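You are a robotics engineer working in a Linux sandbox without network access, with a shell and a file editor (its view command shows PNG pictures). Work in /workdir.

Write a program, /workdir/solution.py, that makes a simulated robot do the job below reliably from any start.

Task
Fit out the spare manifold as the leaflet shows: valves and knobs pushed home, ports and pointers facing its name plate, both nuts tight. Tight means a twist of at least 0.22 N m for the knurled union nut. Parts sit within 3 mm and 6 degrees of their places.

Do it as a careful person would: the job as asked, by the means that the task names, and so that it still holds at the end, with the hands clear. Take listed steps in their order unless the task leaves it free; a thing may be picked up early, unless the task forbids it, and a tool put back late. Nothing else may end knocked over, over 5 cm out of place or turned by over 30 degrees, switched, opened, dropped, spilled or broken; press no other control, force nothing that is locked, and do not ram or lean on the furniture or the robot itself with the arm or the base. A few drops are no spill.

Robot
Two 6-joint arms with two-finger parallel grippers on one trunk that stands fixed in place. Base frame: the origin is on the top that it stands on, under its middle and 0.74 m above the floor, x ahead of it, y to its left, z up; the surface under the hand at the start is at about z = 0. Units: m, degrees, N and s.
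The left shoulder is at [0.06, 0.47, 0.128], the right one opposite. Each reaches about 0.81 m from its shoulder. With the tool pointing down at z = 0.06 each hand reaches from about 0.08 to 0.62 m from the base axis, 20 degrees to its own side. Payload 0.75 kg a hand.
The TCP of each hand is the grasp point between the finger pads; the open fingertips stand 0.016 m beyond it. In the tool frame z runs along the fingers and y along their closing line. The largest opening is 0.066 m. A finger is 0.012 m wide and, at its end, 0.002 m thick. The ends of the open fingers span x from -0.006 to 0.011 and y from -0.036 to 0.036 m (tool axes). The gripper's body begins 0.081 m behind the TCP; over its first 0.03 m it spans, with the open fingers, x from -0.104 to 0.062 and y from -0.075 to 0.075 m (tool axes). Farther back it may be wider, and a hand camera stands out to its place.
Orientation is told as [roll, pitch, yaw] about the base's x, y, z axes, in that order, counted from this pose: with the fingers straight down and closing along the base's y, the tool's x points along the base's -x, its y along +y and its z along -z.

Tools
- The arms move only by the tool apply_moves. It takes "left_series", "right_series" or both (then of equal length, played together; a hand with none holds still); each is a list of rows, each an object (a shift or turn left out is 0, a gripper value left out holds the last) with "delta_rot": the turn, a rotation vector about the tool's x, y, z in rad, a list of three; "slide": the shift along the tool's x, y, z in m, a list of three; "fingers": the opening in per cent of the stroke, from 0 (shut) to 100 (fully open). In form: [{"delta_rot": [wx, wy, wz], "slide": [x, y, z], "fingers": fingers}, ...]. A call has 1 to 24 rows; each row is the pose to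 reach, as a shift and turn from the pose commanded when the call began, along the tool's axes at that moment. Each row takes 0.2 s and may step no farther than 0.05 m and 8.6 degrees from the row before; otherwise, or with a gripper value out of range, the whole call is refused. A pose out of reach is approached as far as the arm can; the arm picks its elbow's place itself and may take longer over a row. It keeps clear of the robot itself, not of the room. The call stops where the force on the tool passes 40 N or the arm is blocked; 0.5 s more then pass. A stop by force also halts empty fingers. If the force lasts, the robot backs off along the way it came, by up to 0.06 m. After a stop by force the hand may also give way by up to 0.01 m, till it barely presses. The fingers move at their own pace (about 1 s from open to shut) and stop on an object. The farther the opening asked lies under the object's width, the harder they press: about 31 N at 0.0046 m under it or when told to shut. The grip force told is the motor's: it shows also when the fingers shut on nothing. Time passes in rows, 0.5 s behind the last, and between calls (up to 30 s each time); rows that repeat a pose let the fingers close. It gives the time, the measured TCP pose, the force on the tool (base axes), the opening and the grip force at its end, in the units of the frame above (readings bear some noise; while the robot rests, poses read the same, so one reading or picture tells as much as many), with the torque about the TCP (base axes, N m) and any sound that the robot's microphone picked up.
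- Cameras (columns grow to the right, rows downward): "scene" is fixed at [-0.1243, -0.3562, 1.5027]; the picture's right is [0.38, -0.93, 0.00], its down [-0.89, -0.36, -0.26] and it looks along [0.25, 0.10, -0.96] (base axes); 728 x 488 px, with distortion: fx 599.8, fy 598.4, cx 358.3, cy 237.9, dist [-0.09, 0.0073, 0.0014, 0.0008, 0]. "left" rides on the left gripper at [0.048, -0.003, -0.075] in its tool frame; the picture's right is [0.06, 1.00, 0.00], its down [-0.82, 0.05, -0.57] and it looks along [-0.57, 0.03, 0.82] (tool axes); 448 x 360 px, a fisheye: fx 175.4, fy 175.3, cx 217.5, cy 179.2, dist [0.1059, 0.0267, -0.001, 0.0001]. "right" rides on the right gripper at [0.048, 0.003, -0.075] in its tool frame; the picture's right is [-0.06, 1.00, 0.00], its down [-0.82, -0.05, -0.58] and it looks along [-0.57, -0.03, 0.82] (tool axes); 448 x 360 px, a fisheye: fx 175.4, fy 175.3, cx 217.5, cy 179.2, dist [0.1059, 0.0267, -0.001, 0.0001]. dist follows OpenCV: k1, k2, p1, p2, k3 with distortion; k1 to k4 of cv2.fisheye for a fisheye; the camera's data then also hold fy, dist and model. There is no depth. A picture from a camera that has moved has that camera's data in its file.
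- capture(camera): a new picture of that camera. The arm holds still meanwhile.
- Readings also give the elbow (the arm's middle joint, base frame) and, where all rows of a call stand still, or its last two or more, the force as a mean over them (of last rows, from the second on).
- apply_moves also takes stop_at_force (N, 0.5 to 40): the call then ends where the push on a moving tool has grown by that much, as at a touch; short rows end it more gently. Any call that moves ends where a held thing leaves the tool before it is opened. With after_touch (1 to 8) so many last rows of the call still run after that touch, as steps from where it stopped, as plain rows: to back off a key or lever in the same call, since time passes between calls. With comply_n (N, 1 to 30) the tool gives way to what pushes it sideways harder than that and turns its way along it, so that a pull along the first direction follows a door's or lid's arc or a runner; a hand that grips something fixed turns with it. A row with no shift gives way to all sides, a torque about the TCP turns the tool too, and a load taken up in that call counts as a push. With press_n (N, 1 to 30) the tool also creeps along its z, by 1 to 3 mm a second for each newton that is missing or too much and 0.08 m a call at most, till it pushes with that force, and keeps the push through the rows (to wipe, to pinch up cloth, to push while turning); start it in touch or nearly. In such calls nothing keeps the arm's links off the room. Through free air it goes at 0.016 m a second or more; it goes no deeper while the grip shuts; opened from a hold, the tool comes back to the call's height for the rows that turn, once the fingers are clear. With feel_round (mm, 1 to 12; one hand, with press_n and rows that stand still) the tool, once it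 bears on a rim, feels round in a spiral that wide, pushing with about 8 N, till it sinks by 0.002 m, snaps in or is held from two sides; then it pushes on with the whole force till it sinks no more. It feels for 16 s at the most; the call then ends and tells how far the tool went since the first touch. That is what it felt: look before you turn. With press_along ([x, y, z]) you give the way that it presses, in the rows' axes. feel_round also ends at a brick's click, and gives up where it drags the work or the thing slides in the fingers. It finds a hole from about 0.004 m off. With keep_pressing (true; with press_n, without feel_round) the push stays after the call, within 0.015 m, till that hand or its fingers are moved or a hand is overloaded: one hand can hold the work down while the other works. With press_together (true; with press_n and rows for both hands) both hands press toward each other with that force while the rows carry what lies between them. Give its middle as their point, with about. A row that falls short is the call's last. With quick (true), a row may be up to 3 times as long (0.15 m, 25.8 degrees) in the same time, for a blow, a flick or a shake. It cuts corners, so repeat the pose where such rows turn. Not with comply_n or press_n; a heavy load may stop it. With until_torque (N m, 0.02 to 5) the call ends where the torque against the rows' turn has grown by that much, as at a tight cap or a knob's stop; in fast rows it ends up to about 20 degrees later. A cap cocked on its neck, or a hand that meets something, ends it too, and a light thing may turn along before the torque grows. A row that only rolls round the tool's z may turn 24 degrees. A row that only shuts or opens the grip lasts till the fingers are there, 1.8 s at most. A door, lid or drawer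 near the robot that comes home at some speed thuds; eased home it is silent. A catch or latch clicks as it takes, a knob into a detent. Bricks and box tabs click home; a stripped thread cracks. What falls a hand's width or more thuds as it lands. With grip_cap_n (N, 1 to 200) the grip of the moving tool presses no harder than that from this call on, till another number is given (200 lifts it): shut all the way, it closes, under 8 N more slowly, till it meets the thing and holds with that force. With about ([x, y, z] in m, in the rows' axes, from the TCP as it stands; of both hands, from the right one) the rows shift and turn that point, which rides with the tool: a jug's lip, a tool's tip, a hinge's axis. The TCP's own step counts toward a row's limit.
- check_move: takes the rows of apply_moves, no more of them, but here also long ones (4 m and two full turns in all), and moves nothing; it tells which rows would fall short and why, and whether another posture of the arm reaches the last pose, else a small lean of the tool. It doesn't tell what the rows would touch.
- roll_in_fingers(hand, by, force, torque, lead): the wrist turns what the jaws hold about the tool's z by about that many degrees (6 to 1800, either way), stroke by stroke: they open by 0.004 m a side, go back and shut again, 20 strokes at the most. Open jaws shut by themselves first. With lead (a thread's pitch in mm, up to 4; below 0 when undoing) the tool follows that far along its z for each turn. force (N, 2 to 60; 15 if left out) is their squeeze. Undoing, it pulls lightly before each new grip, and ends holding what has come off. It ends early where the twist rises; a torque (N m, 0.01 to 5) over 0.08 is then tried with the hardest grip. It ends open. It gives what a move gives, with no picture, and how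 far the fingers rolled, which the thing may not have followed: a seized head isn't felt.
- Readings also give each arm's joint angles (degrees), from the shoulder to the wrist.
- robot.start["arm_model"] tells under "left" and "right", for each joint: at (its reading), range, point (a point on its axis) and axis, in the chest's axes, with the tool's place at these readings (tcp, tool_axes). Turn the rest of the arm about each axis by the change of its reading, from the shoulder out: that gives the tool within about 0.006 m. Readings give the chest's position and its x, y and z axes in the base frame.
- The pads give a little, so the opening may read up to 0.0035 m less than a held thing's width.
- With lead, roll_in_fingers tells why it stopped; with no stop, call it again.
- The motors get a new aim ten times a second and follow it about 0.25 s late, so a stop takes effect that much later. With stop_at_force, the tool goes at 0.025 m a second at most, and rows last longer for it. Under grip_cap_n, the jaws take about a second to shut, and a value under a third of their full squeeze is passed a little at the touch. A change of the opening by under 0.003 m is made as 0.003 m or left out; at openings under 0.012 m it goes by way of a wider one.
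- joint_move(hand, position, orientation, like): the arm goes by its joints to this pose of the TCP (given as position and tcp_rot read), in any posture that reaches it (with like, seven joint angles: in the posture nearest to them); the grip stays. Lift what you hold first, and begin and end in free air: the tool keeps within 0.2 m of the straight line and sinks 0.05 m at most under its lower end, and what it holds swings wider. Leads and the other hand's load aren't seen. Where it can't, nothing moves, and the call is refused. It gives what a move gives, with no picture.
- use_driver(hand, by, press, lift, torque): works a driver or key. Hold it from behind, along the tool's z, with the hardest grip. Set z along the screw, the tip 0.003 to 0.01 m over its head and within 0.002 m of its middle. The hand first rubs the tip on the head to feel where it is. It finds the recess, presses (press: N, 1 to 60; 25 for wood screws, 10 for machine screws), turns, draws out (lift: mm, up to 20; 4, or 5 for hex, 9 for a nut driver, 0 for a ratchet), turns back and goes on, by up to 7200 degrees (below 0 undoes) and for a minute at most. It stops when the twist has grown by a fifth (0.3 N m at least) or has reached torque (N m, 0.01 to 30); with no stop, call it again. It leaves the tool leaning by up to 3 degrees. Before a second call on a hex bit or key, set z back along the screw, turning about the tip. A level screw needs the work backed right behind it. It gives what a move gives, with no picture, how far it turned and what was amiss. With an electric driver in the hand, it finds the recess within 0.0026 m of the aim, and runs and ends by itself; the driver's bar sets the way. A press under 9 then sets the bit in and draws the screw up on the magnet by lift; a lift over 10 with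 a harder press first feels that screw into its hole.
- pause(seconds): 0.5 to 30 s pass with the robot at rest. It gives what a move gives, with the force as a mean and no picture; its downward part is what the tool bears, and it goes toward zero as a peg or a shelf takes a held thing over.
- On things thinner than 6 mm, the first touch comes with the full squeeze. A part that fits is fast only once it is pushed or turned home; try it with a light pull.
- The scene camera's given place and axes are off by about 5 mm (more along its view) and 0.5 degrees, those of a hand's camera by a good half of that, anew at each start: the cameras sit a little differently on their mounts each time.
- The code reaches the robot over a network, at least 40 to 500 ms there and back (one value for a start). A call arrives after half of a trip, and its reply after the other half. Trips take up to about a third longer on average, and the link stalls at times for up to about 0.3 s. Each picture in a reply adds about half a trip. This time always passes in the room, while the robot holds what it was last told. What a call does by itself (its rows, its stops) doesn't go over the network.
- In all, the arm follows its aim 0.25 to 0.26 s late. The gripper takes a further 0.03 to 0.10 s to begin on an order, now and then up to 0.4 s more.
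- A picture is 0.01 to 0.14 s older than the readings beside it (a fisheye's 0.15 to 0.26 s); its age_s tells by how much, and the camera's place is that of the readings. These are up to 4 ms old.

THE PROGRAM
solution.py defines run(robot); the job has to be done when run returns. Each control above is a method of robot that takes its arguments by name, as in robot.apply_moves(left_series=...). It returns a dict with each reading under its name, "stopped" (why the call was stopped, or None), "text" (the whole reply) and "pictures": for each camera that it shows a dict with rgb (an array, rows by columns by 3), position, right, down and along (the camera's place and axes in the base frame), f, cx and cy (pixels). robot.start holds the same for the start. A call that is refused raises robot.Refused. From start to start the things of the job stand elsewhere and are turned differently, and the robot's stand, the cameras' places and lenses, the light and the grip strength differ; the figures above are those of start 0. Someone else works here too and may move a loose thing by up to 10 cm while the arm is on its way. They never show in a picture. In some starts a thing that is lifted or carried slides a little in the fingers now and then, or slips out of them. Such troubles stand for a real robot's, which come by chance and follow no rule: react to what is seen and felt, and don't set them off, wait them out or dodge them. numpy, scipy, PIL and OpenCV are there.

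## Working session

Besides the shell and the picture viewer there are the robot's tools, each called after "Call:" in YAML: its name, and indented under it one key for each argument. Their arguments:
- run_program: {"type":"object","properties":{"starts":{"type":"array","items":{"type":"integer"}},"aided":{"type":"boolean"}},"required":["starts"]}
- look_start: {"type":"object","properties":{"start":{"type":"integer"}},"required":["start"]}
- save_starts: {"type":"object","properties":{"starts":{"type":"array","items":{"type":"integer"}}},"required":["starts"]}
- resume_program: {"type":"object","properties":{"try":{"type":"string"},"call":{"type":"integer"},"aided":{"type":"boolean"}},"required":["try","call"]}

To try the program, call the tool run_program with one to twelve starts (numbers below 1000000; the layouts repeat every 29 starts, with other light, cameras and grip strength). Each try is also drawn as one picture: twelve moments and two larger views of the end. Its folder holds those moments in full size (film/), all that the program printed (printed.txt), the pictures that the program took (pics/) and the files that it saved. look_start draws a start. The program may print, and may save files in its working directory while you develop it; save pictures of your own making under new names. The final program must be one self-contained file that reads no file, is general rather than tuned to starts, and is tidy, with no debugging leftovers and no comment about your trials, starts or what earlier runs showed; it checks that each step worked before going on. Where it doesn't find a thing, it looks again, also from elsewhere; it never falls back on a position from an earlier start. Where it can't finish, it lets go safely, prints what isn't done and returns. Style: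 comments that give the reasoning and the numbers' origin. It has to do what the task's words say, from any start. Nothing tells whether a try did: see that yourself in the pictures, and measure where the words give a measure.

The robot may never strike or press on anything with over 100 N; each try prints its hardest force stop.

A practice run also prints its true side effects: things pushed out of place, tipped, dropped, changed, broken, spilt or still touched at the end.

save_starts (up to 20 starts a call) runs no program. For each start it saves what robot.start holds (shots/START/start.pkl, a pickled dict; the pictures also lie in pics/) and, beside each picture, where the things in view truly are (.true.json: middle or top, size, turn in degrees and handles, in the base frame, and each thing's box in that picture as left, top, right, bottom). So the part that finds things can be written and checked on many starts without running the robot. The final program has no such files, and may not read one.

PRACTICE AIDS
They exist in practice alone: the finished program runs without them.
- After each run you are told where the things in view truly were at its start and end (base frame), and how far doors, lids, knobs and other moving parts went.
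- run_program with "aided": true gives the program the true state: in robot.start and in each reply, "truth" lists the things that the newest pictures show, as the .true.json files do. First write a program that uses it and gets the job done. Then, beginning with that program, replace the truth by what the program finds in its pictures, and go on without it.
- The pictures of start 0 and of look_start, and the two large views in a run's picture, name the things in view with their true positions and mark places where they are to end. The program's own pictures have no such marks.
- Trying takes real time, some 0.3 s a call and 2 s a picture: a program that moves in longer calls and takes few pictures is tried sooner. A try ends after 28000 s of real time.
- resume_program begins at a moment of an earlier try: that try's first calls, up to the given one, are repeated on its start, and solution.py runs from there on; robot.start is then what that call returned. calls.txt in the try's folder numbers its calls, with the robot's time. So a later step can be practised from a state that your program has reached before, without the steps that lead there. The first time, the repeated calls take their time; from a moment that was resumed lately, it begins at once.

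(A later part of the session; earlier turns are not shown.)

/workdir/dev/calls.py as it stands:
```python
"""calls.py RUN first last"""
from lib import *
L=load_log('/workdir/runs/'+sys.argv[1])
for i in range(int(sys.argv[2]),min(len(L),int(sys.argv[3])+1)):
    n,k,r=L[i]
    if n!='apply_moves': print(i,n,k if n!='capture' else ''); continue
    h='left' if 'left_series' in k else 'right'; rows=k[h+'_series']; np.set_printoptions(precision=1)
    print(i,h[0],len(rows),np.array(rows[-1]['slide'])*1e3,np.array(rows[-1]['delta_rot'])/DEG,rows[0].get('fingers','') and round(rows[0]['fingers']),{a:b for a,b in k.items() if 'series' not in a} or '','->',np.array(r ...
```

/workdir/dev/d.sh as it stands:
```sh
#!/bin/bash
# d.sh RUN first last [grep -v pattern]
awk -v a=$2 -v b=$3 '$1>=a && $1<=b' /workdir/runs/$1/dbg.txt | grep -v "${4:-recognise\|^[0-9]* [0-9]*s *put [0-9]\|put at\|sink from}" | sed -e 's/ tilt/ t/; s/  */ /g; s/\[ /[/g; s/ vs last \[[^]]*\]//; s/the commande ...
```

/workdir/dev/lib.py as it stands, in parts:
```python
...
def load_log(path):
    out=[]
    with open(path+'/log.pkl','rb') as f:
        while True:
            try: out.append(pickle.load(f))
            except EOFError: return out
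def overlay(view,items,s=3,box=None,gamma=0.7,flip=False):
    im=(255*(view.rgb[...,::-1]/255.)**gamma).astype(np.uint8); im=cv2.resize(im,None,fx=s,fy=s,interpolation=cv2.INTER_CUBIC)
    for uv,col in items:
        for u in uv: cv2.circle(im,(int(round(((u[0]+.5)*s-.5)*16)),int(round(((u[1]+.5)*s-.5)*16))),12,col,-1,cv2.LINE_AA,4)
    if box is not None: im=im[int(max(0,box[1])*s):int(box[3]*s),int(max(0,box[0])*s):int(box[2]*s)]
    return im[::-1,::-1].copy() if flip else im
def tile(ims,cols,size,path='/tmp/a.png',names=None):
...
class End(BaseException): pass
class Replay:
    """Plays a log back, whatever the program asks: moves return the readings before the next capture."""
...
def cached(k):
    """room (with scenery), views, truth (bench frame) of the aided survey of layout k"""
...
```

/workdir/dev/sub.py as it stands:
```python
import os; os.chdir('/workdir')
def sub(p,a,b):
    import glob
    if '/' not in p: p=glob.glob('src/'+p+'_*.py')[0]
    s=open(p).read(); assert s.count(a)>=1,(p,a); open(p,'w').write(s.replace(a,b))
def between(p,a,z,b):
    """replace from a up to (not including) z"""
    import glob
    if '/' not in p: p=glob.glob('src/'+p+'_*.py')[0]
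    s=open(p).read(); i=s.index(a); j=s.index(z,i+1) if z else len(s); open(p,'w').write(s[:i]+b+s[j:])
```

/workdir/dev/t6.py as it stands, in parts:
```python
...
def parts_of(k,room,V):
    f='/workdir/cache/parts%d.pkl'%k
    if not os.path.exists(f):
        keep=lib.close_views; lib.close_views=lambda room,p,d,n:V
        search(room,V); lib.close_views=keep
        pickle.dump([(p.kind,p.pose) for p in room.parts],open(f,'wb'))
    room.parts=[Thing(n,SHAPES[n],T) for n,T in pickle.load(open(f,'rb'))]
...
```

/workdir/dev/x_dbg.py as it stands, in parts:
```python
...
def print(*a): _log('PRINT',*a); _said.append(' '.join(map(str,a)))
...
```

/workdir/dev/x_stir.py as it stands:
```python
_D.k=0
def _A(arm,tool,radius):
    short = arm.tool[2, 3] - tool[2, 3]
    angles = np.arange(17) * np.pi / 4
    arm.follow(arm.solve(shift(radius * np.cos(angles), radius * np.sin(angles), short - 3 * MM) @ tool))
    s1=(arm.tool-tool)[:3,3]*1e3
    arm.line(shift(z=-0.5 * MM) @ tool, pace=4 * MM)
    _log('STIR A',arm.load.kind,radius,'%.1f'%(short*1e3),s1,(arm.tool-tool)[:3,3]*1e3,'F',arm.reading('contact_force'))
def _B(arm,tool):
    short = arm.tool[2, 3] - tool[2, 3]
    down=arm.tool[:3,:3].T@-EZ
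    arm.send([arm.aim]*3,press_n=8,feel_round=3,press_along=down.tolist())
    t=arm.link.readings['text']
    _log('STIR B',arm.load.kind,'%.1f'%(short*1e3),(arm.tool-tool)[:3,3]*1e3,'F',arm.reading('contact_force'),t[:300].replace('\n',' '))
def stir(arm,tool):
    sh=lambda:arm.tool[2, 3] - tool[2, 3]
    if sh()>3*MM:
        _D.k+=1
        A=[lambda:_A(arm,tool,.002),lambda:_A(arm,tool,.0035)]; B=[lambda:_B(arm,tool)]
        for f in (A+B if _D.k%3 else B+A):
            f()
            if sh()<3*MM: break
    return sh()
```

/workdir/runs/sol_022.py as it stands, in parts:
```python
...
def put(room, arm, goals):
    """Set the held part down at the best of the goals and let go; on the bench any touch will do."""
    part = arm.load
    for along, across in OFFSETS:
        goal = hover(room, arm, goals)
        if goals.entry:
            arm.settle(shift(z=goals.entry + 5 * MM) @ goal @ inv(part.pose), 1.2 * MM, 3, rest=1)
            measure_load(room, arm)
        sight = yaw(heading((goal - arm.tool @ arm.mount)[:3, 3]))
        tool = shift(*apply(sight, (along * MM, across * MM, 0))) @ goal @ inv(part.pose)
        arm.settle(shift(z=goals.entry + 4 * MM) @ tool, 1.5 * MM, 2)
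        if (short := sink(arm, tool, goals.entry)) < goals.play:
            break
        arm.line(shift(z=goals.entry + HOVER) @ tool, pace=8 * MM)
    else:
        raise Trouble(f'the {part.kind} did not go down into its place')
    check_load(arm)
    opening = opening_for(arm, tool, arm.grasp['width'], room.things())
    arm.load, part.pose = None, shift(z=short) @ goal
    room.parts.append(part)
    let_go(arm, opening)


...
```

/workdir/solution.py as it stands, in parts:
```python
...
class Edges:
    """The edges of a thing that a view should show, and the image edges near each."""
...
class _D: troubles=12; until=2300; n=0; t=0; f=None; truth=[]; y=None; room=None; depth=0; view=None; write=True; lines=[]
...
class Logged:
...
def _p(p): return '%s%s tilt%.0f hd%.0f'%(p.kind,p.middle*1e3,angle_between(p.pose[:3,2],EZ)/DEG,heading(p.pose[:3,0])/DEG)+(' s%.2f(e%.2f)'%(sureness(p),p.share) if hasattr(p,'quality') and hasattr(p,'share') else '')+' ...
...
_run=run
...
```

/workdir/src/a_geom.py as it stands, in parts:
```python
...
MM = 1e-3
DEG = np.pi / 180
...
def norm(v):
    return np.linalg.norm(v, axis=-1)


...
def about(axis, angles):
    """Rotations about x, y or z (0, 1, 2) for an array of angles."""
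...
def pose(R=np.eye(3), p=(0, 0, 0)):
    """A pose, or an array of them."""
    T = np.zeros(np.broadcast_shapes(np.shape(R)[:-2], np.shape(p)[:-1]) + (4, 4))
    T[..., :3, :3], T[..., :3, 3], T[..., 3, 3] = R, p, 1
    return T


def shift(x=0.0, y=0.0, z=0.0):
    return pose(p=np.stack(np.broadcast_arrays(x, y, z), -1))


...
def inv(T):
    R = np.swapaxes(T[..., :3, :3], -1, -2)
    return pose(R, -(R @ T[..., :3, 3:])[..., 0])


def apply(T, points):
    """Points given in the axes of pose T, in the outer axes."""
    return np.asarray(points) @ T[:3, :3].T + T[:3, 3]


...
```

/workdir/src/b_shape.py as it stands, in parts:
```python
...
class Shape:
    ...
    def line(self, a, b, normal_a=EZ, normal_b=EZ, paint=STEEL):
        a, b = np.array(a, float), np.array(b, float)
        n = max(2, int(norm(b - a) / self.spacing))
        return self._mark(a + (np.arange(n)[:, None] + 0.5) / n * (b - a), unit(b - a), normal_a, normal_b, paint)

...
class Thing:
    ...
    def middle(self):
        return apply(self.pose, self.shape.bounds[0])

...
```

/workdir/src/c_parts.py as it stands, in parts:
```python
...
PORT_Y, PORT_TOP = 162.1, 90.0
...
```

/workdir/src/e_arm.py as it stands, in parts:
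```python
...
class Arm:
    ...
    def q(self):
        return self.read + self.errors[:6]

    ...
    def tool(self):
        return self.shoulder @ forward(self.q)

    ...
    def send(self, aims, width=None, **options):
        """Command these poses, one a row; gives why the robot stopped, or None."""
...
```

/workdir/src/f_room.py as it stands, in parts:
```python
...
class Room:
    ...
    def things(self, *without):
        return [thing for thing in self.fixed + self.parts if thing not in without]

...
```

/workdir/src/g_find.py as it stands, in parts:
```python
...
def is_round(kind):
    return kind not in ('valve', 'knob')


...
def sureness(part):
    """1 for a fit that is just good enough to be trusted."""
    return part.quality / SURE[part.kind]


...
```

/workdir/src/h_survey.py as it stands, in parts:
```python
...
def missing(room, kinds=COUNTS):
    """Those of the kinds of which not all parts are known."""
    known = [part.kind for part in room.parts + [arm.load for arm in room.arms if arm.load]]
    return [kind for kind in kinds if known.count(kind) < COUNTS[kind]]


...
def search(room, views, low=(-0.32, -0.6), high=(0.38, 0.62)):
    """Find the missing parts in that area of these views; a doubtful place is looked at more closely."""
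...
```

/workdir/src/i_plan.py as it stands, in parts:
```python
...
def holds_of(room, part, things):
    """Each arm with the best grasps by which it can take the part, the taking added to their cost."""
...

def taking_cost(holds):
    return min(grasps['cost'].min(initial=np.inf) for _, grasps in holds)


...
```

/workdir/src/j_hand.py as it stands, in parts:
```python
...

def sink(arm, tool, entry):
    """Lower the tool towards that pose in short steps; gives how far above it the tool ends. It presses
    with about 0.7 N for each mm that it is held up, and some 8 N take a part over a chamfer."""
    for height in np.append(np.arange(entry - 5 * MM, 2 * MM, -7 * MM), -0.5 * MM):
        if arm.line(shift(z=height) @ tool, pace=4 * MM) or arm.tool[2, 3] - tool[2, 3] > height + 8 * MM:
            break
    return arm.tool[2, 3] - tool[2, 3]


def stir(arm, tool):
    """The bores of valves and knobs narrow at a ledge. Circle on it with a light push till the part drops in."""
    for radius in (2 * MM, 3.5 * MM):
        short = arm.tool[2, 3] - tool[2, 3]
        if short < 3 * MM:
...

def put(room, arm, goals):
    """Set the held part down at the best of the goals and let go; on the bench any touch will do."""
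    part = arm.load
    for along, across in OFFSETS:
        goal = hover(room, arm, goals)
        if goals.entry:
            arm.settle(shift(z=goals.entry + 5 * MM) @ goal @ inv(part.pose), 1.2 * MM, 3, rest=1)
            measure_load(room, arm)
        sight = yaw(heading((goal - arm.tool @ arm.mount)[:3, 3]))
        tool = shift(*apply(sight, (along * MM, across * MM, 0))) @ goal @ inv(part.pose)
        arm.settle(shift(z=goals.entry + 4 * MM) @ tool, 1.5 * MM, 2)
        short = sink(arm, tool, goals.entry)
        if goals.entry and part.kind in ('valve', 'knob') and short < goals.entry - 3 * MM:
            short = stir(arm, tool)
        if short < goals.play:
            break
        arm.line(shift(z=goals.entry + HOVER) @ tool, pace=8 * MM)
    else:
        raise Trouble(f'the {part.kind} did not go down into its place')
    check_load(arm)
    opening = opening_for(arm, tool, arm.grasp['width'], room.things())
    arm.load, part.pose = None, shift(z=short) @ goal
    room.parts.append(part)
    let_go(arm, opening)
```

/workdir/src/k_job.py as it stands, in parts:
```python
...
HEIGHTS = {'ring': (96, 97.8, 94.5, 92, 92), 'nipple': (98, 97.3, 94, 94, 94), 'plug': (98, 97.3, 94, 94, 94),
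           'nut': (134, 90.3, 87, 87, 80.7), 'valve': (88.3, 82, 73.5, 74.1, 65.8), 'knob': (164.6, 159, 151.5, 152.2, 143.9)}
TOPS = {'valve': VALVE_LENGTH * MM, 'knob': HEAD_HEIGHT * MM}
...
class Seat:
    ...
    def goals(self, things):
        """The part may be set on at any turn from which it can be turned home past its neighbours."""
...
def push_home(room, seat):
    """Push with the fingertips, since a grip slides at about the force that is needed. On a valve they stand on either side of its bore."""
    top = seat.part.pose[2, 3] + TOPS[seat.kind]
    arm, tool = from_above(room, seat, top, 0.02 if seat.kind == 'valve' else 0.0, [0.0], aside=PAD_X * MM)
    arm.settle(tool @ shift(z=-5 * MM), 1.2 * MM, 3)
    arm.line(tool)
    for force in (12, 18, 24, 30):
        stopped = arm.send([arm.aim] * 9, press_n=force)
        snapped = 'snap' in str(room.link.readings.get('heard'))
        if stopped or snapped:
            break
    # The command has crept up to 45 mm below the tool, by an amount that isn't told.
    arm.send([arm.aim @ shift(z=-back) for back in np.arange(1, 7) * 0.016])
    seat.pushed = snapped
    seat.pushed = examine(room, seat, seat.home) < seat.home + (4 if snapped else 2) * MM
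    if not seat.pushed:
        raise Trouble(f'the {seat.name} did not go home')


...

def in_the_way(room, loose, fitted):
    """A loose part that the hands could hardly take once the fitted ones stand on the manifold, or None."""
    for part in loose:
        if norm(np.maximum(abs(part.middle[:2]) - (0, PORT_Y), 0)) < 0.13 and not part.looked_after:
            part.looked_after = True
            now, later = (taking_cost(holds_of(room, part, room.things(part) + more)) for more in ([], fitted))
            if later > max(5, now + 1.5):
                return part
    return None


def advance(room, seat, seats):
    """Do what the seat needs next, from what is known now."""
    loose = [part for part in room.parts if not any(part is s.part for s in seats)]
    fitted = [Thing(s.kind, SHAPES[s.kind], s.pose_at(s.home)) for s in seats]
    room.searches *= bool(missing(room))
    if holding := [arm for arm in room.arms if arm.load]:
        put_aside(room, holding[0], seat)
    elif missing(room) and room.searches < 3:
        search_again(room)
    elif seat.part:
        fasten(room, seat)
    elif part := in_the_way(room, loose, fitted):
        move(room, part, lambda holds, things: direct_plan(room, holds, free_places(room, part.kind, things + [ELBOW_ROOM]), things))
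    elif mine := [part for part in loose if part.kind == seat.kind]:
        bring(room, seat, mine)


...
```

```bash
cd /workdir; python - <<'E'
import glob,re,collections
C=collections.Counter()
for r in sorted(glob.glob('runs/02[23]_*')):
    kind=None; seq=[]; snap=False
    for l in open(r+'/dbg.txt'):
        m=re.search(r'== fasten (\w+)',l)
        if m: kind=m.group(1)
        if 'HEARD snap' in l: snap=True
        m=re.search(r' press (\d+) \[(.*?)\] F \[(.*?)\]',l)
        if m: seq.append((int(m.group(1)),float(m.group(3).split()[2])))
        if 'examine' in l and seq:
            C[kind,seq[-1][0],snap]+=1; seq=[]
        if 'examine' in l: snap=False
for k in sorted(C): print(k,C[k])
E
python - <<'E'
import sys; sys.path.insert(0,'/workdir/dev')
from t6 import *
room,V,tr=cached(11); print([(t['name'],(t['at']*1e3).round(),t.get('tilt'),t.get('yaw')) for t in tr if 'knob' in t['name']])
parts_of(11,room,V); print([((p.middle*1e3).round()) for p in room.parts if p.kind=='knob'])
room.parts=[]; lib.close_views=lambda room,p,d,n:V; search(room,V); print([((p.middle*1e3).round(),round(sureness(p),2)) for p in room.parts if p.kind=='knob'],missing(room))
E
```

```text
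[('cream stem knob', array([186.,  26.,  12.]), 90, -18.0), ('cream stem knob', array([106., -45.,  12.]), 90, 64.0), ('cream stem knob', array([188., 103.,  12.]), 90, 162.0), ('cream stem knob', array([-81.,  -6.,  13.]), 90, -87.0)]
[array([107., -45.,  12.]), array([186.,  27.,  12.]), array([-80.,  -6.,  11.]), array([-81.,  -7.,  11.])]
[(array([-81.,  -5.,  12.]), np.float64(1.15)), (array([107., -45.,  12.]), np.float64(1.41)), (array([186.,  27.,  12.]), np.float64(1.04)), (array([189., 102.,  12.]), np.float64(0.96))] []Traceback (most recent call last):
  File "<stdin>", line 14, in <module>
TypeError: '<' not supported between instances of 'NoneType' and 'str'
```

```bash
cd /workdir; rm cache/parts11.pkl; cat > dev/press.py <<'E'
import glob,re,collections,sys
C=collections.Counter()
for r in sorted(glob.glob('/workdir/runs/%s_start*'%sys.argv[1])):
    kind='?'; seq=[]; snap=False
    for l in open(r+'/dbg.txt'):
        m=re.search(r'== fasten (\w+)',l)
        if m: kind=m.group(1)
        if 'HEARD snap' in l: snap=True
        m=re.search(r' press (\d+) \[(.*?)\] F \[(.*?)\]',l)
        if m: seq.append((int(m.group(1)),float(m.group(3).split()[2])))
        if 'examine' in l and seq:
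            C[kind,seq[-1][0],snap]+=1; seq=[]
        if 'examine' in l: snap=False
for k in sorted(C): print(k,C[k])
E
python dev/press.py '02[23]'; grep -h -B4 "press 30" runs/02[23]_*/dbg.txt | grep -E "press|HEARD" | cut -c1-110 | head -40
```

```text
('?', 8, False) 3
('knob', 8, False) 2
('knob', 12, True) 4
('knob', 18, True) 33
('knob', 24, True) 8
('knob', 30, False) 4
('knob', 30, True) 2
('valve', 8, False) 2
('valve', 8, True) 1
('valve', 12, True) 1
('valve', 18, True) 34
('valve', 24, True) 16
851 1346s  press 12 [ -3.7 -30.4 183.5] F [ 5.1  9.7 18.9] w0.0
852 1348s  press 18 [ -3.8 -30.  182.9] F [ 4.3  8.5 24.9] w0.0
853 1350s  press 24 [ -3.6 -28.7 182.4] F [ 5.3  7.5 32.5] w0.0
854 1353s  HEARD snap
854 1353s  press 30 [ -3.6 -28.8 177.5] F [ 3.3  5.  37.5] w0.0
362 662s  press 12 [ -5.3  32.5 184.3] F [  6.3 -14.1  17.6] w0.0
363 665s  press 18 [ -6.1  32.  183.6] F [  4.  -11.1  24.2] w0.0
364 667s  press 24 [ -6.1  30.3 182.7] F [ 3.  -9.8 32.2] w0.0
365 670s  press 30 [ -5.8  30.1 182.4] F [-4.7 11.  -4.9] w0.0
328 539s  press 12 [ -3.9  95.9 177.9] F [ 6.4 -8.5 16.6] w0.0
329 541s  press 18 [ -3.8  95.6 177.7] F [ 4.1 -4.9 24.2] w0.0
330 544s  press 24 [ -3.8  94.7 177.3] F [ 4.2 -5.2 30.8] w0.0
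331 546s  press 30 [ -3.5  93.4 177.4] F [ 3.  -4.6 35.5] w0.0
383 625s  press 12 [ -5.1  31.5 183.9] F [  6.3 -13.6  16.1] w0.0
384 628s  press 18 [ -5.9  31.2 182.8] F [ 4.2 -8.8 23.5] w0.0
385 630s  press 24 [ -6.   30.  182.3] F [ 2.4 -9.3 31.5] w0.0
386 633s  HEARD snap
386 633s  press 30 [ -5.4  29.5 178. ] F [ 4.  -7.4 37.8] w0.0
330 492s  press 12 [ -3.   93.  185.2] F [  5.8 -10.8  18.3] w0.0
331 494s  press 18 [ -3.3  92.2 184.8] F [ 4.2 -7.7 25.3] w0.0
332 497s  press 24 [ -3.4  91.  184.4] F [ 5.  -8.5 31.6] w0.0
333 499s  press 30 [ -3.1  89.3 184.9] F [ 3.6 -4.2  5.7] w0.2
396 581s  press 12 [ -5.3  31.1 184. ] F [  8.  -15.9  18.8] w0.0
397 584s  press 18 [ -5.8  30.1 183.4] F [  5.1 -11.1  25.8] w0.0
398 586s  press 24 [ -5.8  29.1 182.7] F [  6.4 -11.8  33.1] w0.0
399 587s  press 30 [ -5.5  28.4 183.7] F [0.2 0.2 0.6] w0.2
```

```bash
cd /workdir; cat > /tmp/e1.py <<'E'
import sys; sys.path.insert(0,'/workdir/dev')
from sub import *
between('j','def sink(arm','def put(','''def sink(arm, tool, entry):
    """Lower the tool towards that pose in short steps; gives how far above it the tool ends. It presses
    with about 0.7 N for each mm that it is held up, and some 8 N take a part over a chamfer."""
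    for height in np.append(np.arange(entry - 5 * MM, 2 * MM, -7 * MM), -0.5 * MM):
        if arm.line(shift(z=height) @ tool, pace=4 * MM) or arm.tool[2, 3] - tool[2, 3] > height + 8 * MM:
            break
    # The bores of valves and knobs narrow at a ledge, 6 mm short of where the part rests. It is felt past that.
    if not is_round(arm.load.kind) and 3 * MM < arm.tool[2, 3] - tool[2, 3] < entry - 3 * MM:
        arm.send([arm.aim] * 3, press_n=6, feel_round=3, press_along=(-arm.tool[2, :3]).tolist())
    return arm.tool[2, 3] - tool[2, 3]


''')
sub('j','''        short = sink(arm, tool, goals.entry)
        if goals.entry and part.kind in ('valve', 'knob') and short < goals.entry - 3 * MM:
            short = stir(arm, tool)
        if short < goals.play:
''','''        if (short := sink(arm, tool, goals.entry)) < goals.play:
''')
sub('k',"'knob': (164.6, 159, 151.5","'knob': (164.6, 156, 151.5")
sub('k',"(12, 18, 24, 30)","(12, 18, 23, 27)")
sub('i','''def taking_cost(holds):
    return min(grasps['cost'].min(initial=np.inf) for _, grasps in holds)
''','''def taking_cost(holds, rank=0):
    """The cost of the best grasp, or of the one that has so many better ones."""
    return np.sort(np.concatenate([np.full(rank + 1, np.inf), *(grasps['cost'] for _, grasps in holds)]))[rank]
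''')
between('k','def in_the_way','def advance','''def in_the_way(room, loose, fitted):
    """A loose valve or knob that the hands could hardly take once the fitted ones stand on the manifold, or None.
    It must then have eight good grasps, since a millimetre of doubt may rule out the best few."""
    for part in loose:
        near = norm(np.maximum(abs(part.middle[:2]) - (0, PORT_Y), 0)) < 0.13
        if near and not is_round(part.kind) and not part.looked_after:
            part.looked_after = True
            now, later = (taking_cost(holds_of(room, part, room.things(part) + more), 7) for more in ([], fitted))
            if later >= max(5, now + 1.5):
                return part
    return None


''')
E
python /tmp/e1.py; rm dev/x_stir.py; export OMP_NUM_THREADS=1; (cd dev; python t6.py hard 1 6 11 15 > /tmp/o1 & python t6.py hard 16 21 5 26 > /tmp/o2; wait; cat /tmp/o1 /tmp/o2)
```

```text
1 moves 18 t 883 calls 437 cpu 58   vaL(-53,-43|h14 l90 c0.8)>0.0 STAGE(-123,41,0.0) knL(-75,79|h7 l105 c1.4)>0.0 STAGE(-153,128,0.0) knL(-89,335|h7 l90 c1.4)>0.0 STAGE(-159,-13,4.0) knL(-52,221|h-12 l105 c1.9)>0.1 STAGE(161,31,3.5)
6 moves 18 t 908 calls 445 cpu 62   knL(-66,65|h7 l90 c0.7)>0.2 STAGE(-136,70,0.0) vaR(-170,-320|h14 l90 c4.3)>1.0 STAGE(94,-188,4.1) knL(-136,70|h7 l105 c1.4)>0.0 STAGE(127,92,3.5) knL(166,177|h7 l90 c1.1)>0.2 STAGE(-139,-121,3.5)
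11 moves 16 t 818 calls 397 cpu 41   knR(-81,-5|h7 l90 c1.8)>0.0 STAGE(174,-71,0.0) knL(189,102|h7 l75 c1.7)>0.1 STAGE(-180,107,3.5)
15 moves 18 t 892 calls 438 cpu 55   knL(-49,111|h-12 l105 c1.9)>0.0 STAGE(-150,58,0.0) vaR(-238,-309|h14 l90 c4.5)>1.1 STAGE(-198,-113,4.1) knL(303,312|h-12 l120 c2.0)>0.1 STAGE(173,-42,3.6) knL(271,249|h-12 l105 c1.9)>0.0 STAGE(124,-25,3.6)
16 moves 16 t 866 calls 427 cpu 48   knL(-97,53|h7 l90 c0.8)>0.2 STAGE(136,110,0.0) knL(318,275|h7 l105 c1.3)>0.6 STAGE(180,-6,3.5)
21 moves 15 t 848 calls 420 cpu 34   vaR(-79,-59|h14 l90 c0.3)>0.0 STAGE(-167,-69,0.0)
5 moves 16 t 810 calls 405 cpu 56   knL(205,294|h7 l75 c1.6)>0.1 STAGE(-121,83,3.5) knR(69,20|h-12 l105 c2.2)>0.1 STAGE(154,-29,3.7)
26 moves 16 t 820 calls 408 cpu 43   knL(70,83|h-12 l105 c1.9)>0.1 STAGE(151,18,3.6) knL(-111,116|h-12 l105 c1.9)>0.2 STAGE(150,-37,3.5)
```

```bash
cd /workdir; W=170 bash dev/d.sh 023_start31 50 75; W=170 bash dev/d.sh 023_start31 215 230;  W=170 bash dev/d.sh 023_start36 165 185; W=170 bash dev/d.sh 022_start51 312 340
```

```text
53 search done; missing [] cpu 14
53 valve[90.9 -438.3 14.8] t90 hd155 s1.54(e0.83) err[0.9 -1.3 -0.2] tt90 ty155
53 valve[171.7 -55.5 14.3] t91 hd139 s1.57(e0.85) err[0.7 -0.5 -0.7] tt90 ty139
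53 valve[153.8 -291.1 17.5] t90 hd11 s1.32(e0.76) err[0.8 -1.1 -0.5] tt90 ty11
53 valve[-27.3 -401.6 15.1] t83 hd-144 s1.29(e0.76) err[-0.3 -0.6 -0.9] tt83 ty-109
53 nut[120.9 410.6 12.9] t1 hd-0 s1.40(e0.76) err[0.9 0.6 -0.1] tt0 ty142
53 nut[-152.6 76.4 14. ] t1 hd0 s1.15(e0.79) err[-0.6 -0.6 1. ] tt0 ty88
53 knob[99.5 54.2 10.5] t89 hd-72 s1.49(e0.59) err[-0.5 0.2 -1.5] tt90 ty-73
53 knob[76.1 -30. 14. ] t93 hd-106 s1.39(e0.57) err[1.1 -1. -1. ] tt90 ty73
53 knob[-150.8 -41.4 11.9] t90 hd-113 s1.45(e0.61) err[-0.8 1.6 -1.1] tt90 ty-113
53 knob[204. 168.9 11.1] t90 hd-39 s1.39(e0.56) err[0. 0.9 -0.9] tt90 ty-39
53 ring[-18.9 285.7 12.7] t0 hd-0 s1.47(e0.76) err[0.1 0.7 0.7] tt0 ty131
53 plug[-76.7 88.1 19.1] t0 hd-0 s1.43(e0.76) err[0.3 0.1 -0.9] tt0 ty79
53 ring[-126.2 161.4 6.6] t0 hd0 s1.13(e0.71) err[-1.2 -0.6 0.6] tt0 ty-135
53 nipple[93.7 126.7 19. ] t1 hd0 s1.36(e0.64) err[0.7 0.7 -1. ] tt0 ty-116
53 == bring valve 1
55 take right valve[172.3 -55.4 14.4] t90 hd139 s1.57(e0.85) err[1.3 -0.4 -0.6] tt90 ty139 band [0. 0. 14.] lean 75 cost 0.3 toolz [-0.2 -0.2 -1. ]
57 last look valve[171. -56. 12.7] t88 hd139 s1.61(e0.86) err[-0. -1. -2.3] tt90 ty139
59 closed in [0.8 0. 0. 0. -0.1 0.2] q [35.6 40.2 70.1 -3.8 82.4 -12.2]
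62 held w24.8 vs plan [-1.9 0.2 2.5 3.8 24.9 0. ] valve[170. -57.8 45.8] t113 hd141 s1.32(e0.69) err[-0. 1.2 -0.2] tt113 ty74
62 PRINT valve 1: the valve sits in the fingers so that it cannot be set down there
62 == put aside
63 held w24.8 vs plan [-1.9 0.2 2.5 3.8 24.9 0. ] valve[170. -57.7 45.8] t113 hd141 s1.37(e0.71) err[0. 0.3 -0.2] tt113 ty74
63 STAGE
66 held w24.6 vs plan [-1.9 0.2 2.5 3.8 24.9 0. ] valve[162.2 -12.3 28.2] t90 hd127 s1.37(e0.74) err[1.2 0.7 1.2] tt90 ty128
68 sunk [-0.2 -0.5 1.9] F [1.5 1.6 9.4] w24.6
70 == bring valve 1
72 take right valve[-27.4 -401.8 15.5] t85 hd-143 s1.29(e0.76) err[-0.4 -0.8 -0.5] tt83 ty-109 band [0. 0. 14.] lean 60 cost 0.6 toolz [0.2 -0.4 -0.9]
74 last look valve[-27.6 -401.4 15.5] t84 hd-143 s1.41(e0.77) err[-0.6 -0.4 -0.5] tt83 ty-109
215 LOSE valve[163. -12.5 14. ] t90 hd127 s1.57(e0.85) err[4. 79.5 -1. ] tt90 ty134
222 search done; missing [] cpu 45
222 PRINT valve 4: a valve was not where it had been seen
222 == bring valve 4
225 take right valve[159.2 -92.6 14.3] t91 hd134 s1.26(e0.71) err[0.2 -0.6 -0.7] tt90 ty134 band [0. 0. 14.] lean 75 cost 0.3 toolz [-0.2 -0.2 -1. ]
227 last look valve[158.7 -93.9 13.7] t90 hd133 s1.64(e0.86) err[-0.3 -1.9 -1.3] tt90 ty134
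229 closed in [-0.3 -0.2 0.1 0.1 0.1 -0.2] q [32.8 35.3 79.2 -3.6 80. -9.5]
171 LOSE valve[-153.2 -166.5 13.7] t90 hd0 s1.30(e0.74) err[77.8 -58.5 -1.3] tt90 ty31
177 search done; missing [] cpu 24
177 PRINT valve 3: a valve was not where it had been seen
177 == bring valve 3
179 take right valve[-232.3 -108.1 14.2] t90 hd32 s1.32(e0.75) err[-1.3 -0.1 -0.8] tt90 ty31 band [0. 0. 14.] lean 75 cost 0.3 toolz [-0.1 0.2 -1. ]
181 last look valve[-231.6 -107.9 14. ] t90 hd32 s1.59(e0.85) err[-0.6 0.1 -1. ] tt90 ty31
183 closed in [-1.1 -0.3 -0. -0.2 -0.1 -0.2] q [91.2 6.2 127.4 14.6 34.7 138.7]
315 examine left union nut z80.8 xy [0.3 0.1] nut[-0.1 162.4 93.3] t2 hd-180 s1.15(e0.64) err[-0.1 0.4 1.3] tt0 ty17 2
315 == bring right union nut
317 take right nut[188.3 98.1 13.2] t1 hd0 s1.56(e0.81) err[-0.7 0.1 0.2] tt0 ty-31 band [0. 0. 15.] lean 15 cost 0.1 toolz [0.2 0.2 -1. ]
321 last look nut[187.7 98. 14. ] t1 hd0 s1.66(e0.79) err[-1.3 0. 1. ] tt0 ty-31
327 PRINT right union nut: the fingers met something
327 == bring right union nut
329 take right nut[187.9 98.2 13.3] t1 hd0 s1.56(e0.81) err[-1.1 0.2 0.3] tt0 ty-31 band [0. 0. 15.] lean 15 cost 0.2 toolz [0.1 0.3 -1. ]
331 last look nut[188.5 98.7 6.2] t5 hd0 s1.02(e0.77) err[-0.5 0.7 -6.8] tt0 ty-31
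334 closed in [0.1 0.8 0.3 -0.2 0.3 -0.4] q [43.6 46.9 59.6 13.7 58.2 142.5]
337 held w38.8 vs plan [2.8 0. -5.7 -0.3 -5. -0.1] nut[191. 98.8 61.1] t1 hd-0 s1.03(e0.77) err[1. -0.2 1.1] tt0 ty-31
```

```bash
cd /workdir; export OMP_NUM_THREADS=1; cat > dev/rp.py <<'E'
"""rp(run): the run's own solution as a module, with a Replay robot"""
import sys,importlib.util; sys.path.insert(0,'/workdir/dev')
import lib
def rp(run):
    spec=importlib.util.spec_from_file_location('S','/workdir/runs/%s/solution.py'%run); S=importlib.util.module_from_spec(spec); spec.loader.exec_module(S)
    S._D.write=False; S._D.troubles=99; S._D.until=1e9
    return S,lib.Replay('/workdir/runs/'+run)
def go(S,r):
    try: S._run(S.Logged(r))
    except lib.End as e: print('end',e)
E
cat > /tmp/t.py <<'E'
from rp import *
S,r=rp('022_start51'); R=S.refit
def refit(views,part,*a,**k):
    p=R(views,part,*a,**k)
    if S._D.n in(321,331): print(S._D.n,len(views),S._p(part),'->',S._p(p))
    if S._D.n==331 and len(views)>1:
        for d in ((1.5,2),(2,5),(3,5)): print('   single from prior',S._p(R(views[:1],part,a[0],*d)))
        print('   wide',S._p(R(views[:1],part,a[0],2,3,(10,6,3,2))))
        lib.tile([lib.overlay(v,[(S.Edges(v,part).uv,(0,255,0)),(S.Edges(v,p).uv,(0,0,255))],2) for v in views],2,(896,720))
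    if S._D.n>331: raise lib.End('ok')
    return p
S.refit=refit; go(S,r)
E
PYTHONPATH=dev python /tmp/t.py
```

```text
Traceback (most recent call last):
  File "/tmp/t.py", line 1, in <module>
    from rp import *
  File "/workdir/dev/rp.py", line 3, in <module>
    import lib
  File "/workdir/dev/lib.py", line 3, in <module>
    for _f in sorted(glob.glob('/workdir/src/*.py')): exec(compile(open(_f).read(),_f,'exec'))
                                                      ~~~~^^^^^^^^^^^^^^^^^^^^^^^^^^^^^^^^^^^^
  File "/workdir/src/a_geom.py", line 4, in <module>
    import cv2
ModuleNotFoundError: No module named 'cv2'
```

```bash
cd /workdir; export OMP_NUM_THREADS=1; cp /tmp/t.py dev/t30.py; python dev/t30.py
```

```text
321 2 nut[188.3  98.1  13.2] tilt1 hd0 s1.56(e0.81) err[-0.7  0.1  0.2] tt0 ty-31 -> nut[187.9  98.2  13.7] tilt1 hd-0 s1.59(e0.78) err[-1.1  0.2  0.7] tt0 ty-31
321 1 nut[187.9  98.2  13.7] tilt1 hd-0 s1.59(e0.78) err[-1.1  0.2  0.7] tt0 ty-31 -> nut[187.7  98.   14. ] tilt1 hd0 s1.66(e0.79) err[-1.3  0.   1. ] tt0 ty-31
331 2 nut[187.9  98.2  13.3] tilt1 hd0 s1.56(e0.81) err[-1.1  0.2  0.3] tt0 ty-31 -> nut[188.9  99.5  10.9] tilt5 hd-0 s1.15(e0.69) err[-0.1  1.5 -2.1] tt0 ty-31
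   single from prior nut[189.6  97.6  10.5] tilt2 hd-0 s0.99(e0.71) err[ 0.6 -0.4 -2.5] tt0 ty-31
   single from prior nut[188.2  98.4   5.7] tilt4 hd0 s1.03(e0.79) err[-0.8  0.4 -7.3] tt0 ty-31
   single from prior nut[188.2  98.2   4.9] tilt3 hd0 s1.04(e0.80) err[-0.8  0.2 -8.1] tt0 ty-31
   wide nut[188.4  98.2   5.5] tilt3 hd0 s1.04(e0.79) err[-0.6  0.2 -7.5] tt0 ty-31
331 1 nut[188.9  99.5  10.9] tilt5 hd-0 s1.15(e0.69) err[-0.1  1.5 -2.1] tt0 ty-31 -> nut[188.5  98.7   6.2] tilt5 hd0 s1.02(e0.77) err[-0.5  0.7 -6.8] tt0 ty-31
end ok
```

View /tmp/a.png

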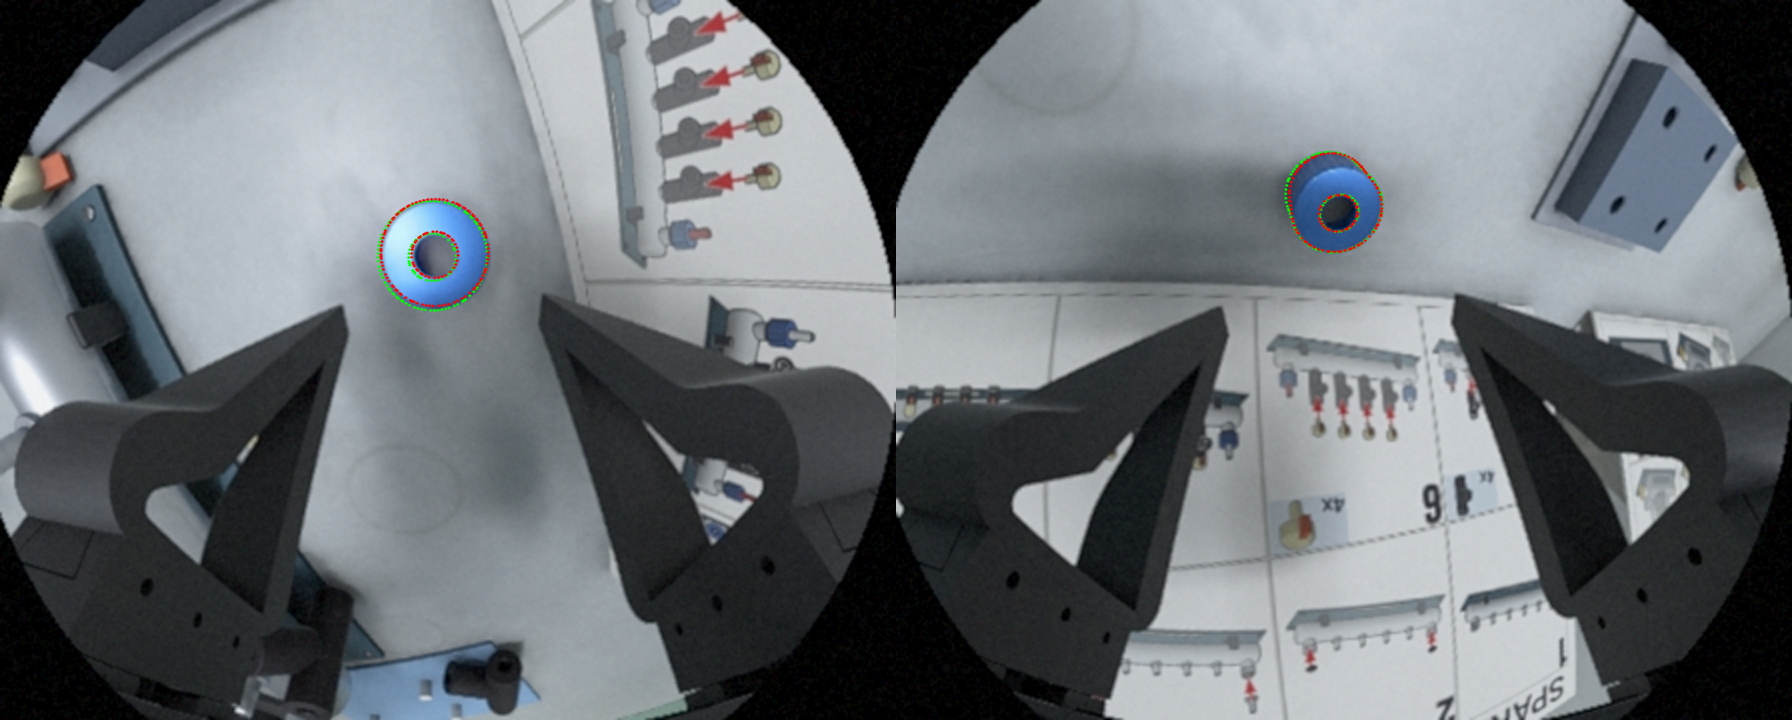

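```bash
cd /workdir; export OMP_NUM_THREADS=1; cat > /tmp/t.py <<'E'
import sys; sys.path.insert(0,'/workdir/dev')
from lib import *
L=load_log('runs/022_start51')
for i in range(328,334):
    n,k,r=L[i]; print(i,n,len(k.get('right_series',[])),r.get('t'),r.get('right_position'),[ (c,p['age_s'],np.round(p['position'],4)) for c,p in r.get('pictures',{}).items()])
import collections
for run in sorted(glob.glob('runs/02[23]_start*')):
    L=load_log(run); d=[]
    for i in range(2,len(L)):
        n,k,r=L[i]
        if n=='capture' and k['camera']!='scene' and L[i-1][0]=='apply_moves':
            h=k['camera']; p=r['pictures'][h]; q=L[i-1][2]
            if h+'_position' in r: d.append((norm(np.array(r[h+'_position'])-q[h+'_position'])*1e3,r['t']-q['t'],p['age_s']))
    d=np.array(d); print(run,len(d),np.percentile(d[:,0],[50,90,99,100]) if len(d) else '',d[:,1:].mean(0) if len(d) else list(L[5][2]))
E
python /tmp/t.py
```

```text
328 apply_moves 6 569.4 [0.4735, -0.0423, 0.1062] []
329 capture 0 None None [('right', 0.211, array([ 0.42, -0.07,  0.17]))]
330 apply_moves 18 575.8 [0.4642, -0.0438, 0.0712] []
331 capture 0 None None [('right', 0.219, array([ 0.47, -0.02,  0.16]))]
332 apply_moves 2 577.0 [0.4664, -0.0391, 0.0452] []
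333 apply_moves 4 578.4 [0.4686, -0.0282, 0.0168] []
runs/022_start29 0  ['stopped', 'text', 't', 'left_position', 'left_tcp_rot', 'left_contact_force', 'left_ft_torque', 'left_width', 'left_finger_force', 'left_joint angles', 'left_elbow', 'right_position', 'right_tcp_rot', 'right_contact_force', 'right_ft_torque', 'right_width', 'right_finger_force', 'right_joint angles', 'right_elbow', "left joints allow a turn about the tool's z of", 'chest position', 'chest axes', 'truth', 'pictures']
runs/022_start35 0  ['stopped', 'text', 't', 'left_position', 'left_tcp_rot', 'left_contact_force', 'left_ft_torque', 'left_width', 'left_finger_force', 'left_joint angles', 'left_elbow', 'right_position', 'right_tcp_rot', 'right_contact_force', 'right_ft_torque', 'right_width', 'right_finger_force', 'right_joint angles', 'right_elbow', "left joints allow a turn about the tool's z of", 'chest position', 'chest axes', 'truth', 'pictures']
runs/022_start37 0  ['stopped', 'text', 't', 'left_position', 'left_tcp_rot', 'left_contact_force', 'left_ft_torque', 'left_width', 'left_finger_force', 'left_joint angles', 'left_elbow', 'right_position', 'right_tcp_rot', 'right_contact_force', 'right_ft_torque', 'right_width', 'right_finger_force', 'right_joint angles', 'right_elbow', "left joints allow a turn about the tool's z of", 'chest position', 'chest axes', 'truth', 'pictures']
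runs/022_start38 0  ['stopped', 'text', 't', 'left_position', 'left_tcp_rot', 'left_contact_force', 'left_ft_torque', 'left_width', 'left_finger_force', 'left_joint angles', 'left_elbow', 'right_position', 'right_tcp_rot', 'right_contact_force', 'right_ft_torque', 'right_width', 'right_finger_force', 'right_joint angles', 'right_elbow', "left joints allow a turn about the tool's z of", 'chest position', 'chest axes', 'truth', 'pictures']
runs/022_start44 0  ['stopped', 'text', 't', 'left_position', 'left_tcp_rot', 'left_contact_force', 'left_ft_torque', 'left_width', 'left_finger_force', 'left_joint angles', 'left_elbow', 'right_position', 'right_tcp_rot', 'right_contact_force', 'right_ft_torque', 'right_width', 'right_finger_force', 'right_joint angles', 'right_elbow', "left joints allow a turn about the tool's z of", 'chest position', 'chest axes', 'truth', 'pictures']
runs/022_start48 0  ['stopped', 'text', 't', 'left_position', 'left_tcp_rot', 'left_contact_force', 'left_ft_torque', 'left_width', 'left_finger_force', 'left_joint angles', 'left_elbow', 'right_position', 'right_tcp_rot', 'right_contact_force', 'right_ft_torque', 'right_width', 'right_finger_force', 'right_joint angles', 'right_elbow', "left joints allow a turn about the tool's z of", 'chest position', 'chest axes', 'truth', 'pictures']
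runs/022_start51 0  ['stopped', 'text', 't', 'left_position', 'left_tcp_rot', 'left_contact_force', 'left_ft_torque', 'left_width', 'left_finger_force', 'left_joint angles', 'left_elbow', 'right_position', 'right_tcp_rot', 'right_contact_force', 'right_ft_torque', 'right_width', 'right_finger_force', 'right_joint angles', 'right_elbow', "left joints allow a turn about the tool's z of", 'chest position', 'chest axes', 'truth', 'pictures']
runs/023_start30 0  ['stopped', 'text', 't', 'left_position', 'left_tcp_rot', 'left_contact_force', 'left_ft_torque', 'left_width', 'left_finger_force', 'left_joint angles', 'left_elbow', 'right_position', 'right_tcp_rot', 'right_contact_force', 'right_ft_torque', 'right_width', 'right_finger_force', 'right_joint angles', 'right_elbow', "left joints allow a turn about the tool's z of", 'chest position', 'chest axes', 'truth', 'pictures']
runs/023_start31 0  ['stopped', 'text', 't', 'left_position', 'left_tcp_rot', 'left_contact_force', 'left_ft_torque', 'left_width', 'left_finger_force', 'left_joint angles', 'left_elbow', 'right_position', 'right_tcp_rot', 'right_contact_force', 'right_ft_torque', 'right_width', 'right_finger_force', 'right_joint angles', 'right_elbow', "left joints allow a turn about the tool's z of", 'chest position', 'chest axes', 'truth', 'pictures']
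runs/023_start32 0  ['stopped', 'text', 't', 'left_position', 'left_tcp_rot', 'left_contact_force', 'left_ft_torque', 'left_width', 'left_finger_force', 'left_joint angles', 'left_elbow', 'right_position', 'right_tcp_rot', 'right_contact_force', 'right_ft_torque', 'right_width', 'right_finger_force', 'right_joint angles', 'right_elbow', "left joints allow a turn about the tool's z of", 'chest position', 'chest axes', 'truth', 'pictures']
runs/023_start33 0  ['stopped', 'text', 't', 'left_position', 'left_tcp_rot', 'left_contact_force', 'left_ft_torque', 'left_width', 'left_finger_force', 'left_joint angles', 'left_elbow', 'right_position', 'right_tcp_rot', 'right_contact_force', 'right_ft_torque', 'right_width', 'right_finger_force', 'right_joint angles', 'right_elbow', "left joints allow a turn about the tool's z of", 'chest position', 'chest axes', 'truth', 'pictures']
runs/023_start36 0  ['stopped', 'text', 't', 'left_position', 'left_tcp_rot', 'left_contact_force', 'left_ft_torque', 'left_width', 'left_finger_force', 'left_joint angles', 'left_elbow', 'right_position', 'right_tcp_rot', 'right_contact_force', 'right_ft_torque', 'right_width', 'right_finger_force', 'right_joint angles', 'right_elbow', "left joints allow a turn about the tool's z of", 'chest position', 'chest axes', 'truth', 'pictures']
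runs/023_start52 0  ['stopped', 'text', 't', 'left_position', 'left_tcp_rot', 'left_contact_force', 'left_ft_torque', 'left_width', 'left_finger_force', 'left_joint angles', 'left_elbow', 'right_position', 'right_tcp_rot', 'right_contact_force', 'right_ft_torque', 'right_width', 'right_finger_force', 'right_joint angles', 'right_elbow', "left joints allow a turn about the tool's z of", 'chest position', 'chest axes', 'truth', 'pictures']
runs/023_start67 0  ['stopped', 'text', 't', 'left_position', 'left_tcp_rot', 'left_contact_force', 'left_ft_torque', 'left_width', 'left_finger_force', 'left_joint angles', 'left_elbow', 'right_position', 'right_tcp_rot', 'right_contact_force', 'right_ft_torque', 'right_width', 'right_finger_force', 'right_joint angles', 'right_elbow', "left joints allow a turn about the tool's z of", 'chest position', 'chest axes', 'truth', 'pictures']
```

```bash
cd /workdir; export OMP_NUM_THREADS=1; cat > /tmp/t.py <<'E'
import sys; sys.path.insert(0,'/workdir/dev')
from lib import *
for run in sorted(glob.glob('runs/02[23]_start*')):
    L=load_log(run); d={'left':[],'right':[]}
    for i in range(2,len(L)):
        n,k,r=L[i]
        if n=='capture' and k['camera']!='scene' and L[i-1][0]=='apply_moves':
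            h=k['camera']; p=r['pictures'][h]; q=L[i-1][2]
            a,b,c=np.array(q[h+'_tcp_rot'])*DEG; T=pose(about(2,c)@about(1,b)@about(0,a)@about(1,np.pi),q[h+'_position'])
            d[h].append((i,*apply(inv(T),np.array(p['position']))*1e3))
    out=[]
    for h in d:
        a=np.array(d[h]); e=norm(a[:,1:]-np.median(a[:,1:],0)); out.append('%s %s worst %s'%(h,np.percentile(e,[50,90,99]).round(1),[(int(a[j,0]),round(float(e[j]),1)) for j in np.argsort(-e)[:3]]))
    print(run[5:],*out)
E
python /tmp/t.py; python dev/calls.py 022_start51 326 334 | cut -c1-200
```

```text
022_start29 left [0.4 0.7 1.3] worst [(178, 1.4), (18, 1.3), (635, 1.0)] right [0.6 0.9 1.1] worst [(400, 1.3), (550, 1.1), (431, 1.1)]
022_start35 left [0.4 0.5 0.8] worst [(734, 0.9), (17, 0.8), (450, 0.8)] right [0.5 0.7 1. ] worst [(43, 1.0), (113, 1.0), (516, 1.0)]
022_start37 left [0.4 0.7 0.8] worst [(163, 1.3), (614, 0.8), (10, 0.8)] right [0.5 0.7 0.9] worst [(550, 0.9), (758, 0.9), (712, 0.9)]
022_start38 left [0.4 0.6 1.2] worst [(93, 1.5), (57, 1.0), (10, 0.7)] right [0.5 0.9 1. ] worst [(46, 1.0), (194, 1.0), (190, 0.9)]
022_start44 left [0.5 0.7 1. ] worst [(22, 1.3), (20, 1.0), (77, 1.0)] right [0.5 1.  1.3] worst [(542, 2.0), (825, 1.3), (389, 1.1)]
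022_start48 left [0.4 0.6 0.9] worst [(24, 1.0), (87, 0.8), (667, 0.8)] right [0.4 0.8 1. ] worst [(606, 1.5), (167, 1.0), (600, 1.0)]
022_start51 left [0.4 0.7 0.9] worst [(136, 0.9), (628, 0.8), (199, 0.8)] right [0.4 0.7 1. ] worst [(241, 1.4), (614, 1.1), (1095, 1.0)]
023_start30 left [0.5 0.6 0.9] worst [(19, 1.0), (27, 0.6), (8, 0.6)] right [0.4 0.8 0.9] worst [(236, 0.9), (56, 0.9), (35, 0.9)]
023_start31 left [0.4 0.7 0.8] worst [(222, 0.8), (25, 0.7), (8, 0.6)] right [0.4 0.6 0.9] worst [(369, 1.1), (319, 1.0), (175, 0.9)]
023_start32 left [0.3 0.8 1. ] worst [(13, 1.0), (11, 0.8), (6, 0.3)] right [0.4 0.7 0.9] worst [(171, 1.0), (491, 0.9), (334, 0.9)]
023_start33 left [0.4 0.6 1.3] worst [(290, 1.7), (367, 1.1), (8, 1.0)] right [0.5 0.8 1. ] worst [(423, 1.2), (47, 1.0), (237, 0.9)]
023_start36 left [0.4 0.6 0.9] worst [(140, 0.9), (298, 0.8), (149, 0.6)] right [0.4 0.7 0.9] worst [(496, 0.9), (107, 0.9), (399, 0.8)]
023_start52 left [0.4 0.7 0.8] worst [(98, 0.8), (426, 0.8), (16, 0.7)] right [0.5 0.8 1. ] worst [(222, 1.2), (429, 1.0), (332, 0.9)]
023_start67 left [0.3 0.5 0.8] worst [(335, 0.9), (272, 0.8), (22, 0.7)] right [0.4 0.6 0.8] worst [(34, 0.9), (231, 0.8), (133, 0.7)]
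326 r 1 [ 0.2  0.1 -1. ] [0.1 0.  0.3]   -> [470.1 -21.9  22.7] F [16.2 16.3 -2.7] Tz -0.04 w 0.0559   
327 r 3 [  1.    0.  -53.3] [-0.2  0.5 -0.2]   -> [460.2 -31.3  73.7] F [ 9.5 11.3 -3.8] Tz 0.03 w 0.0559   
328 r 6 [-10.8 -20.9 -31.1] [-4.8 -1.1 31.1] 100  -> [473.5 -42.3 106.2] F [ 5.9  6.7 -4.2] Tz 0.0 w 0.0661   
329 capture 
330 r 18 [ 27.  -10.2  56.1] [  8.3   3.8 120.5] 85  -> [464.2 -43.8  71.2] F [-8.4 -8.4  0.2] Tz 0.02 w 0.0559   
331 capture 
332 r 2 [-2.9  1.6 29.2] [2.1 4.2 0.1]   -> [466.4 -39.1  45.2] F [0.4 1.7 4.3] Tz 0.03 w 0.0559   
333 r 4 [ 7.1 -0.1 28.2] [-0.4  0.8 -0.5]   -> [468.6 -28.2  16.8] F [-10.9 -11.9   2. ] Tz 0.04 w 0.0559   
334 r 1 [  6.5  -0.2 -20.1] [-0.9  1.3 -0.3]   -> [467.2 -28.7  16.4] F [14.7 14.2 -2.2] Tz 0.08 w 0.0562   
```

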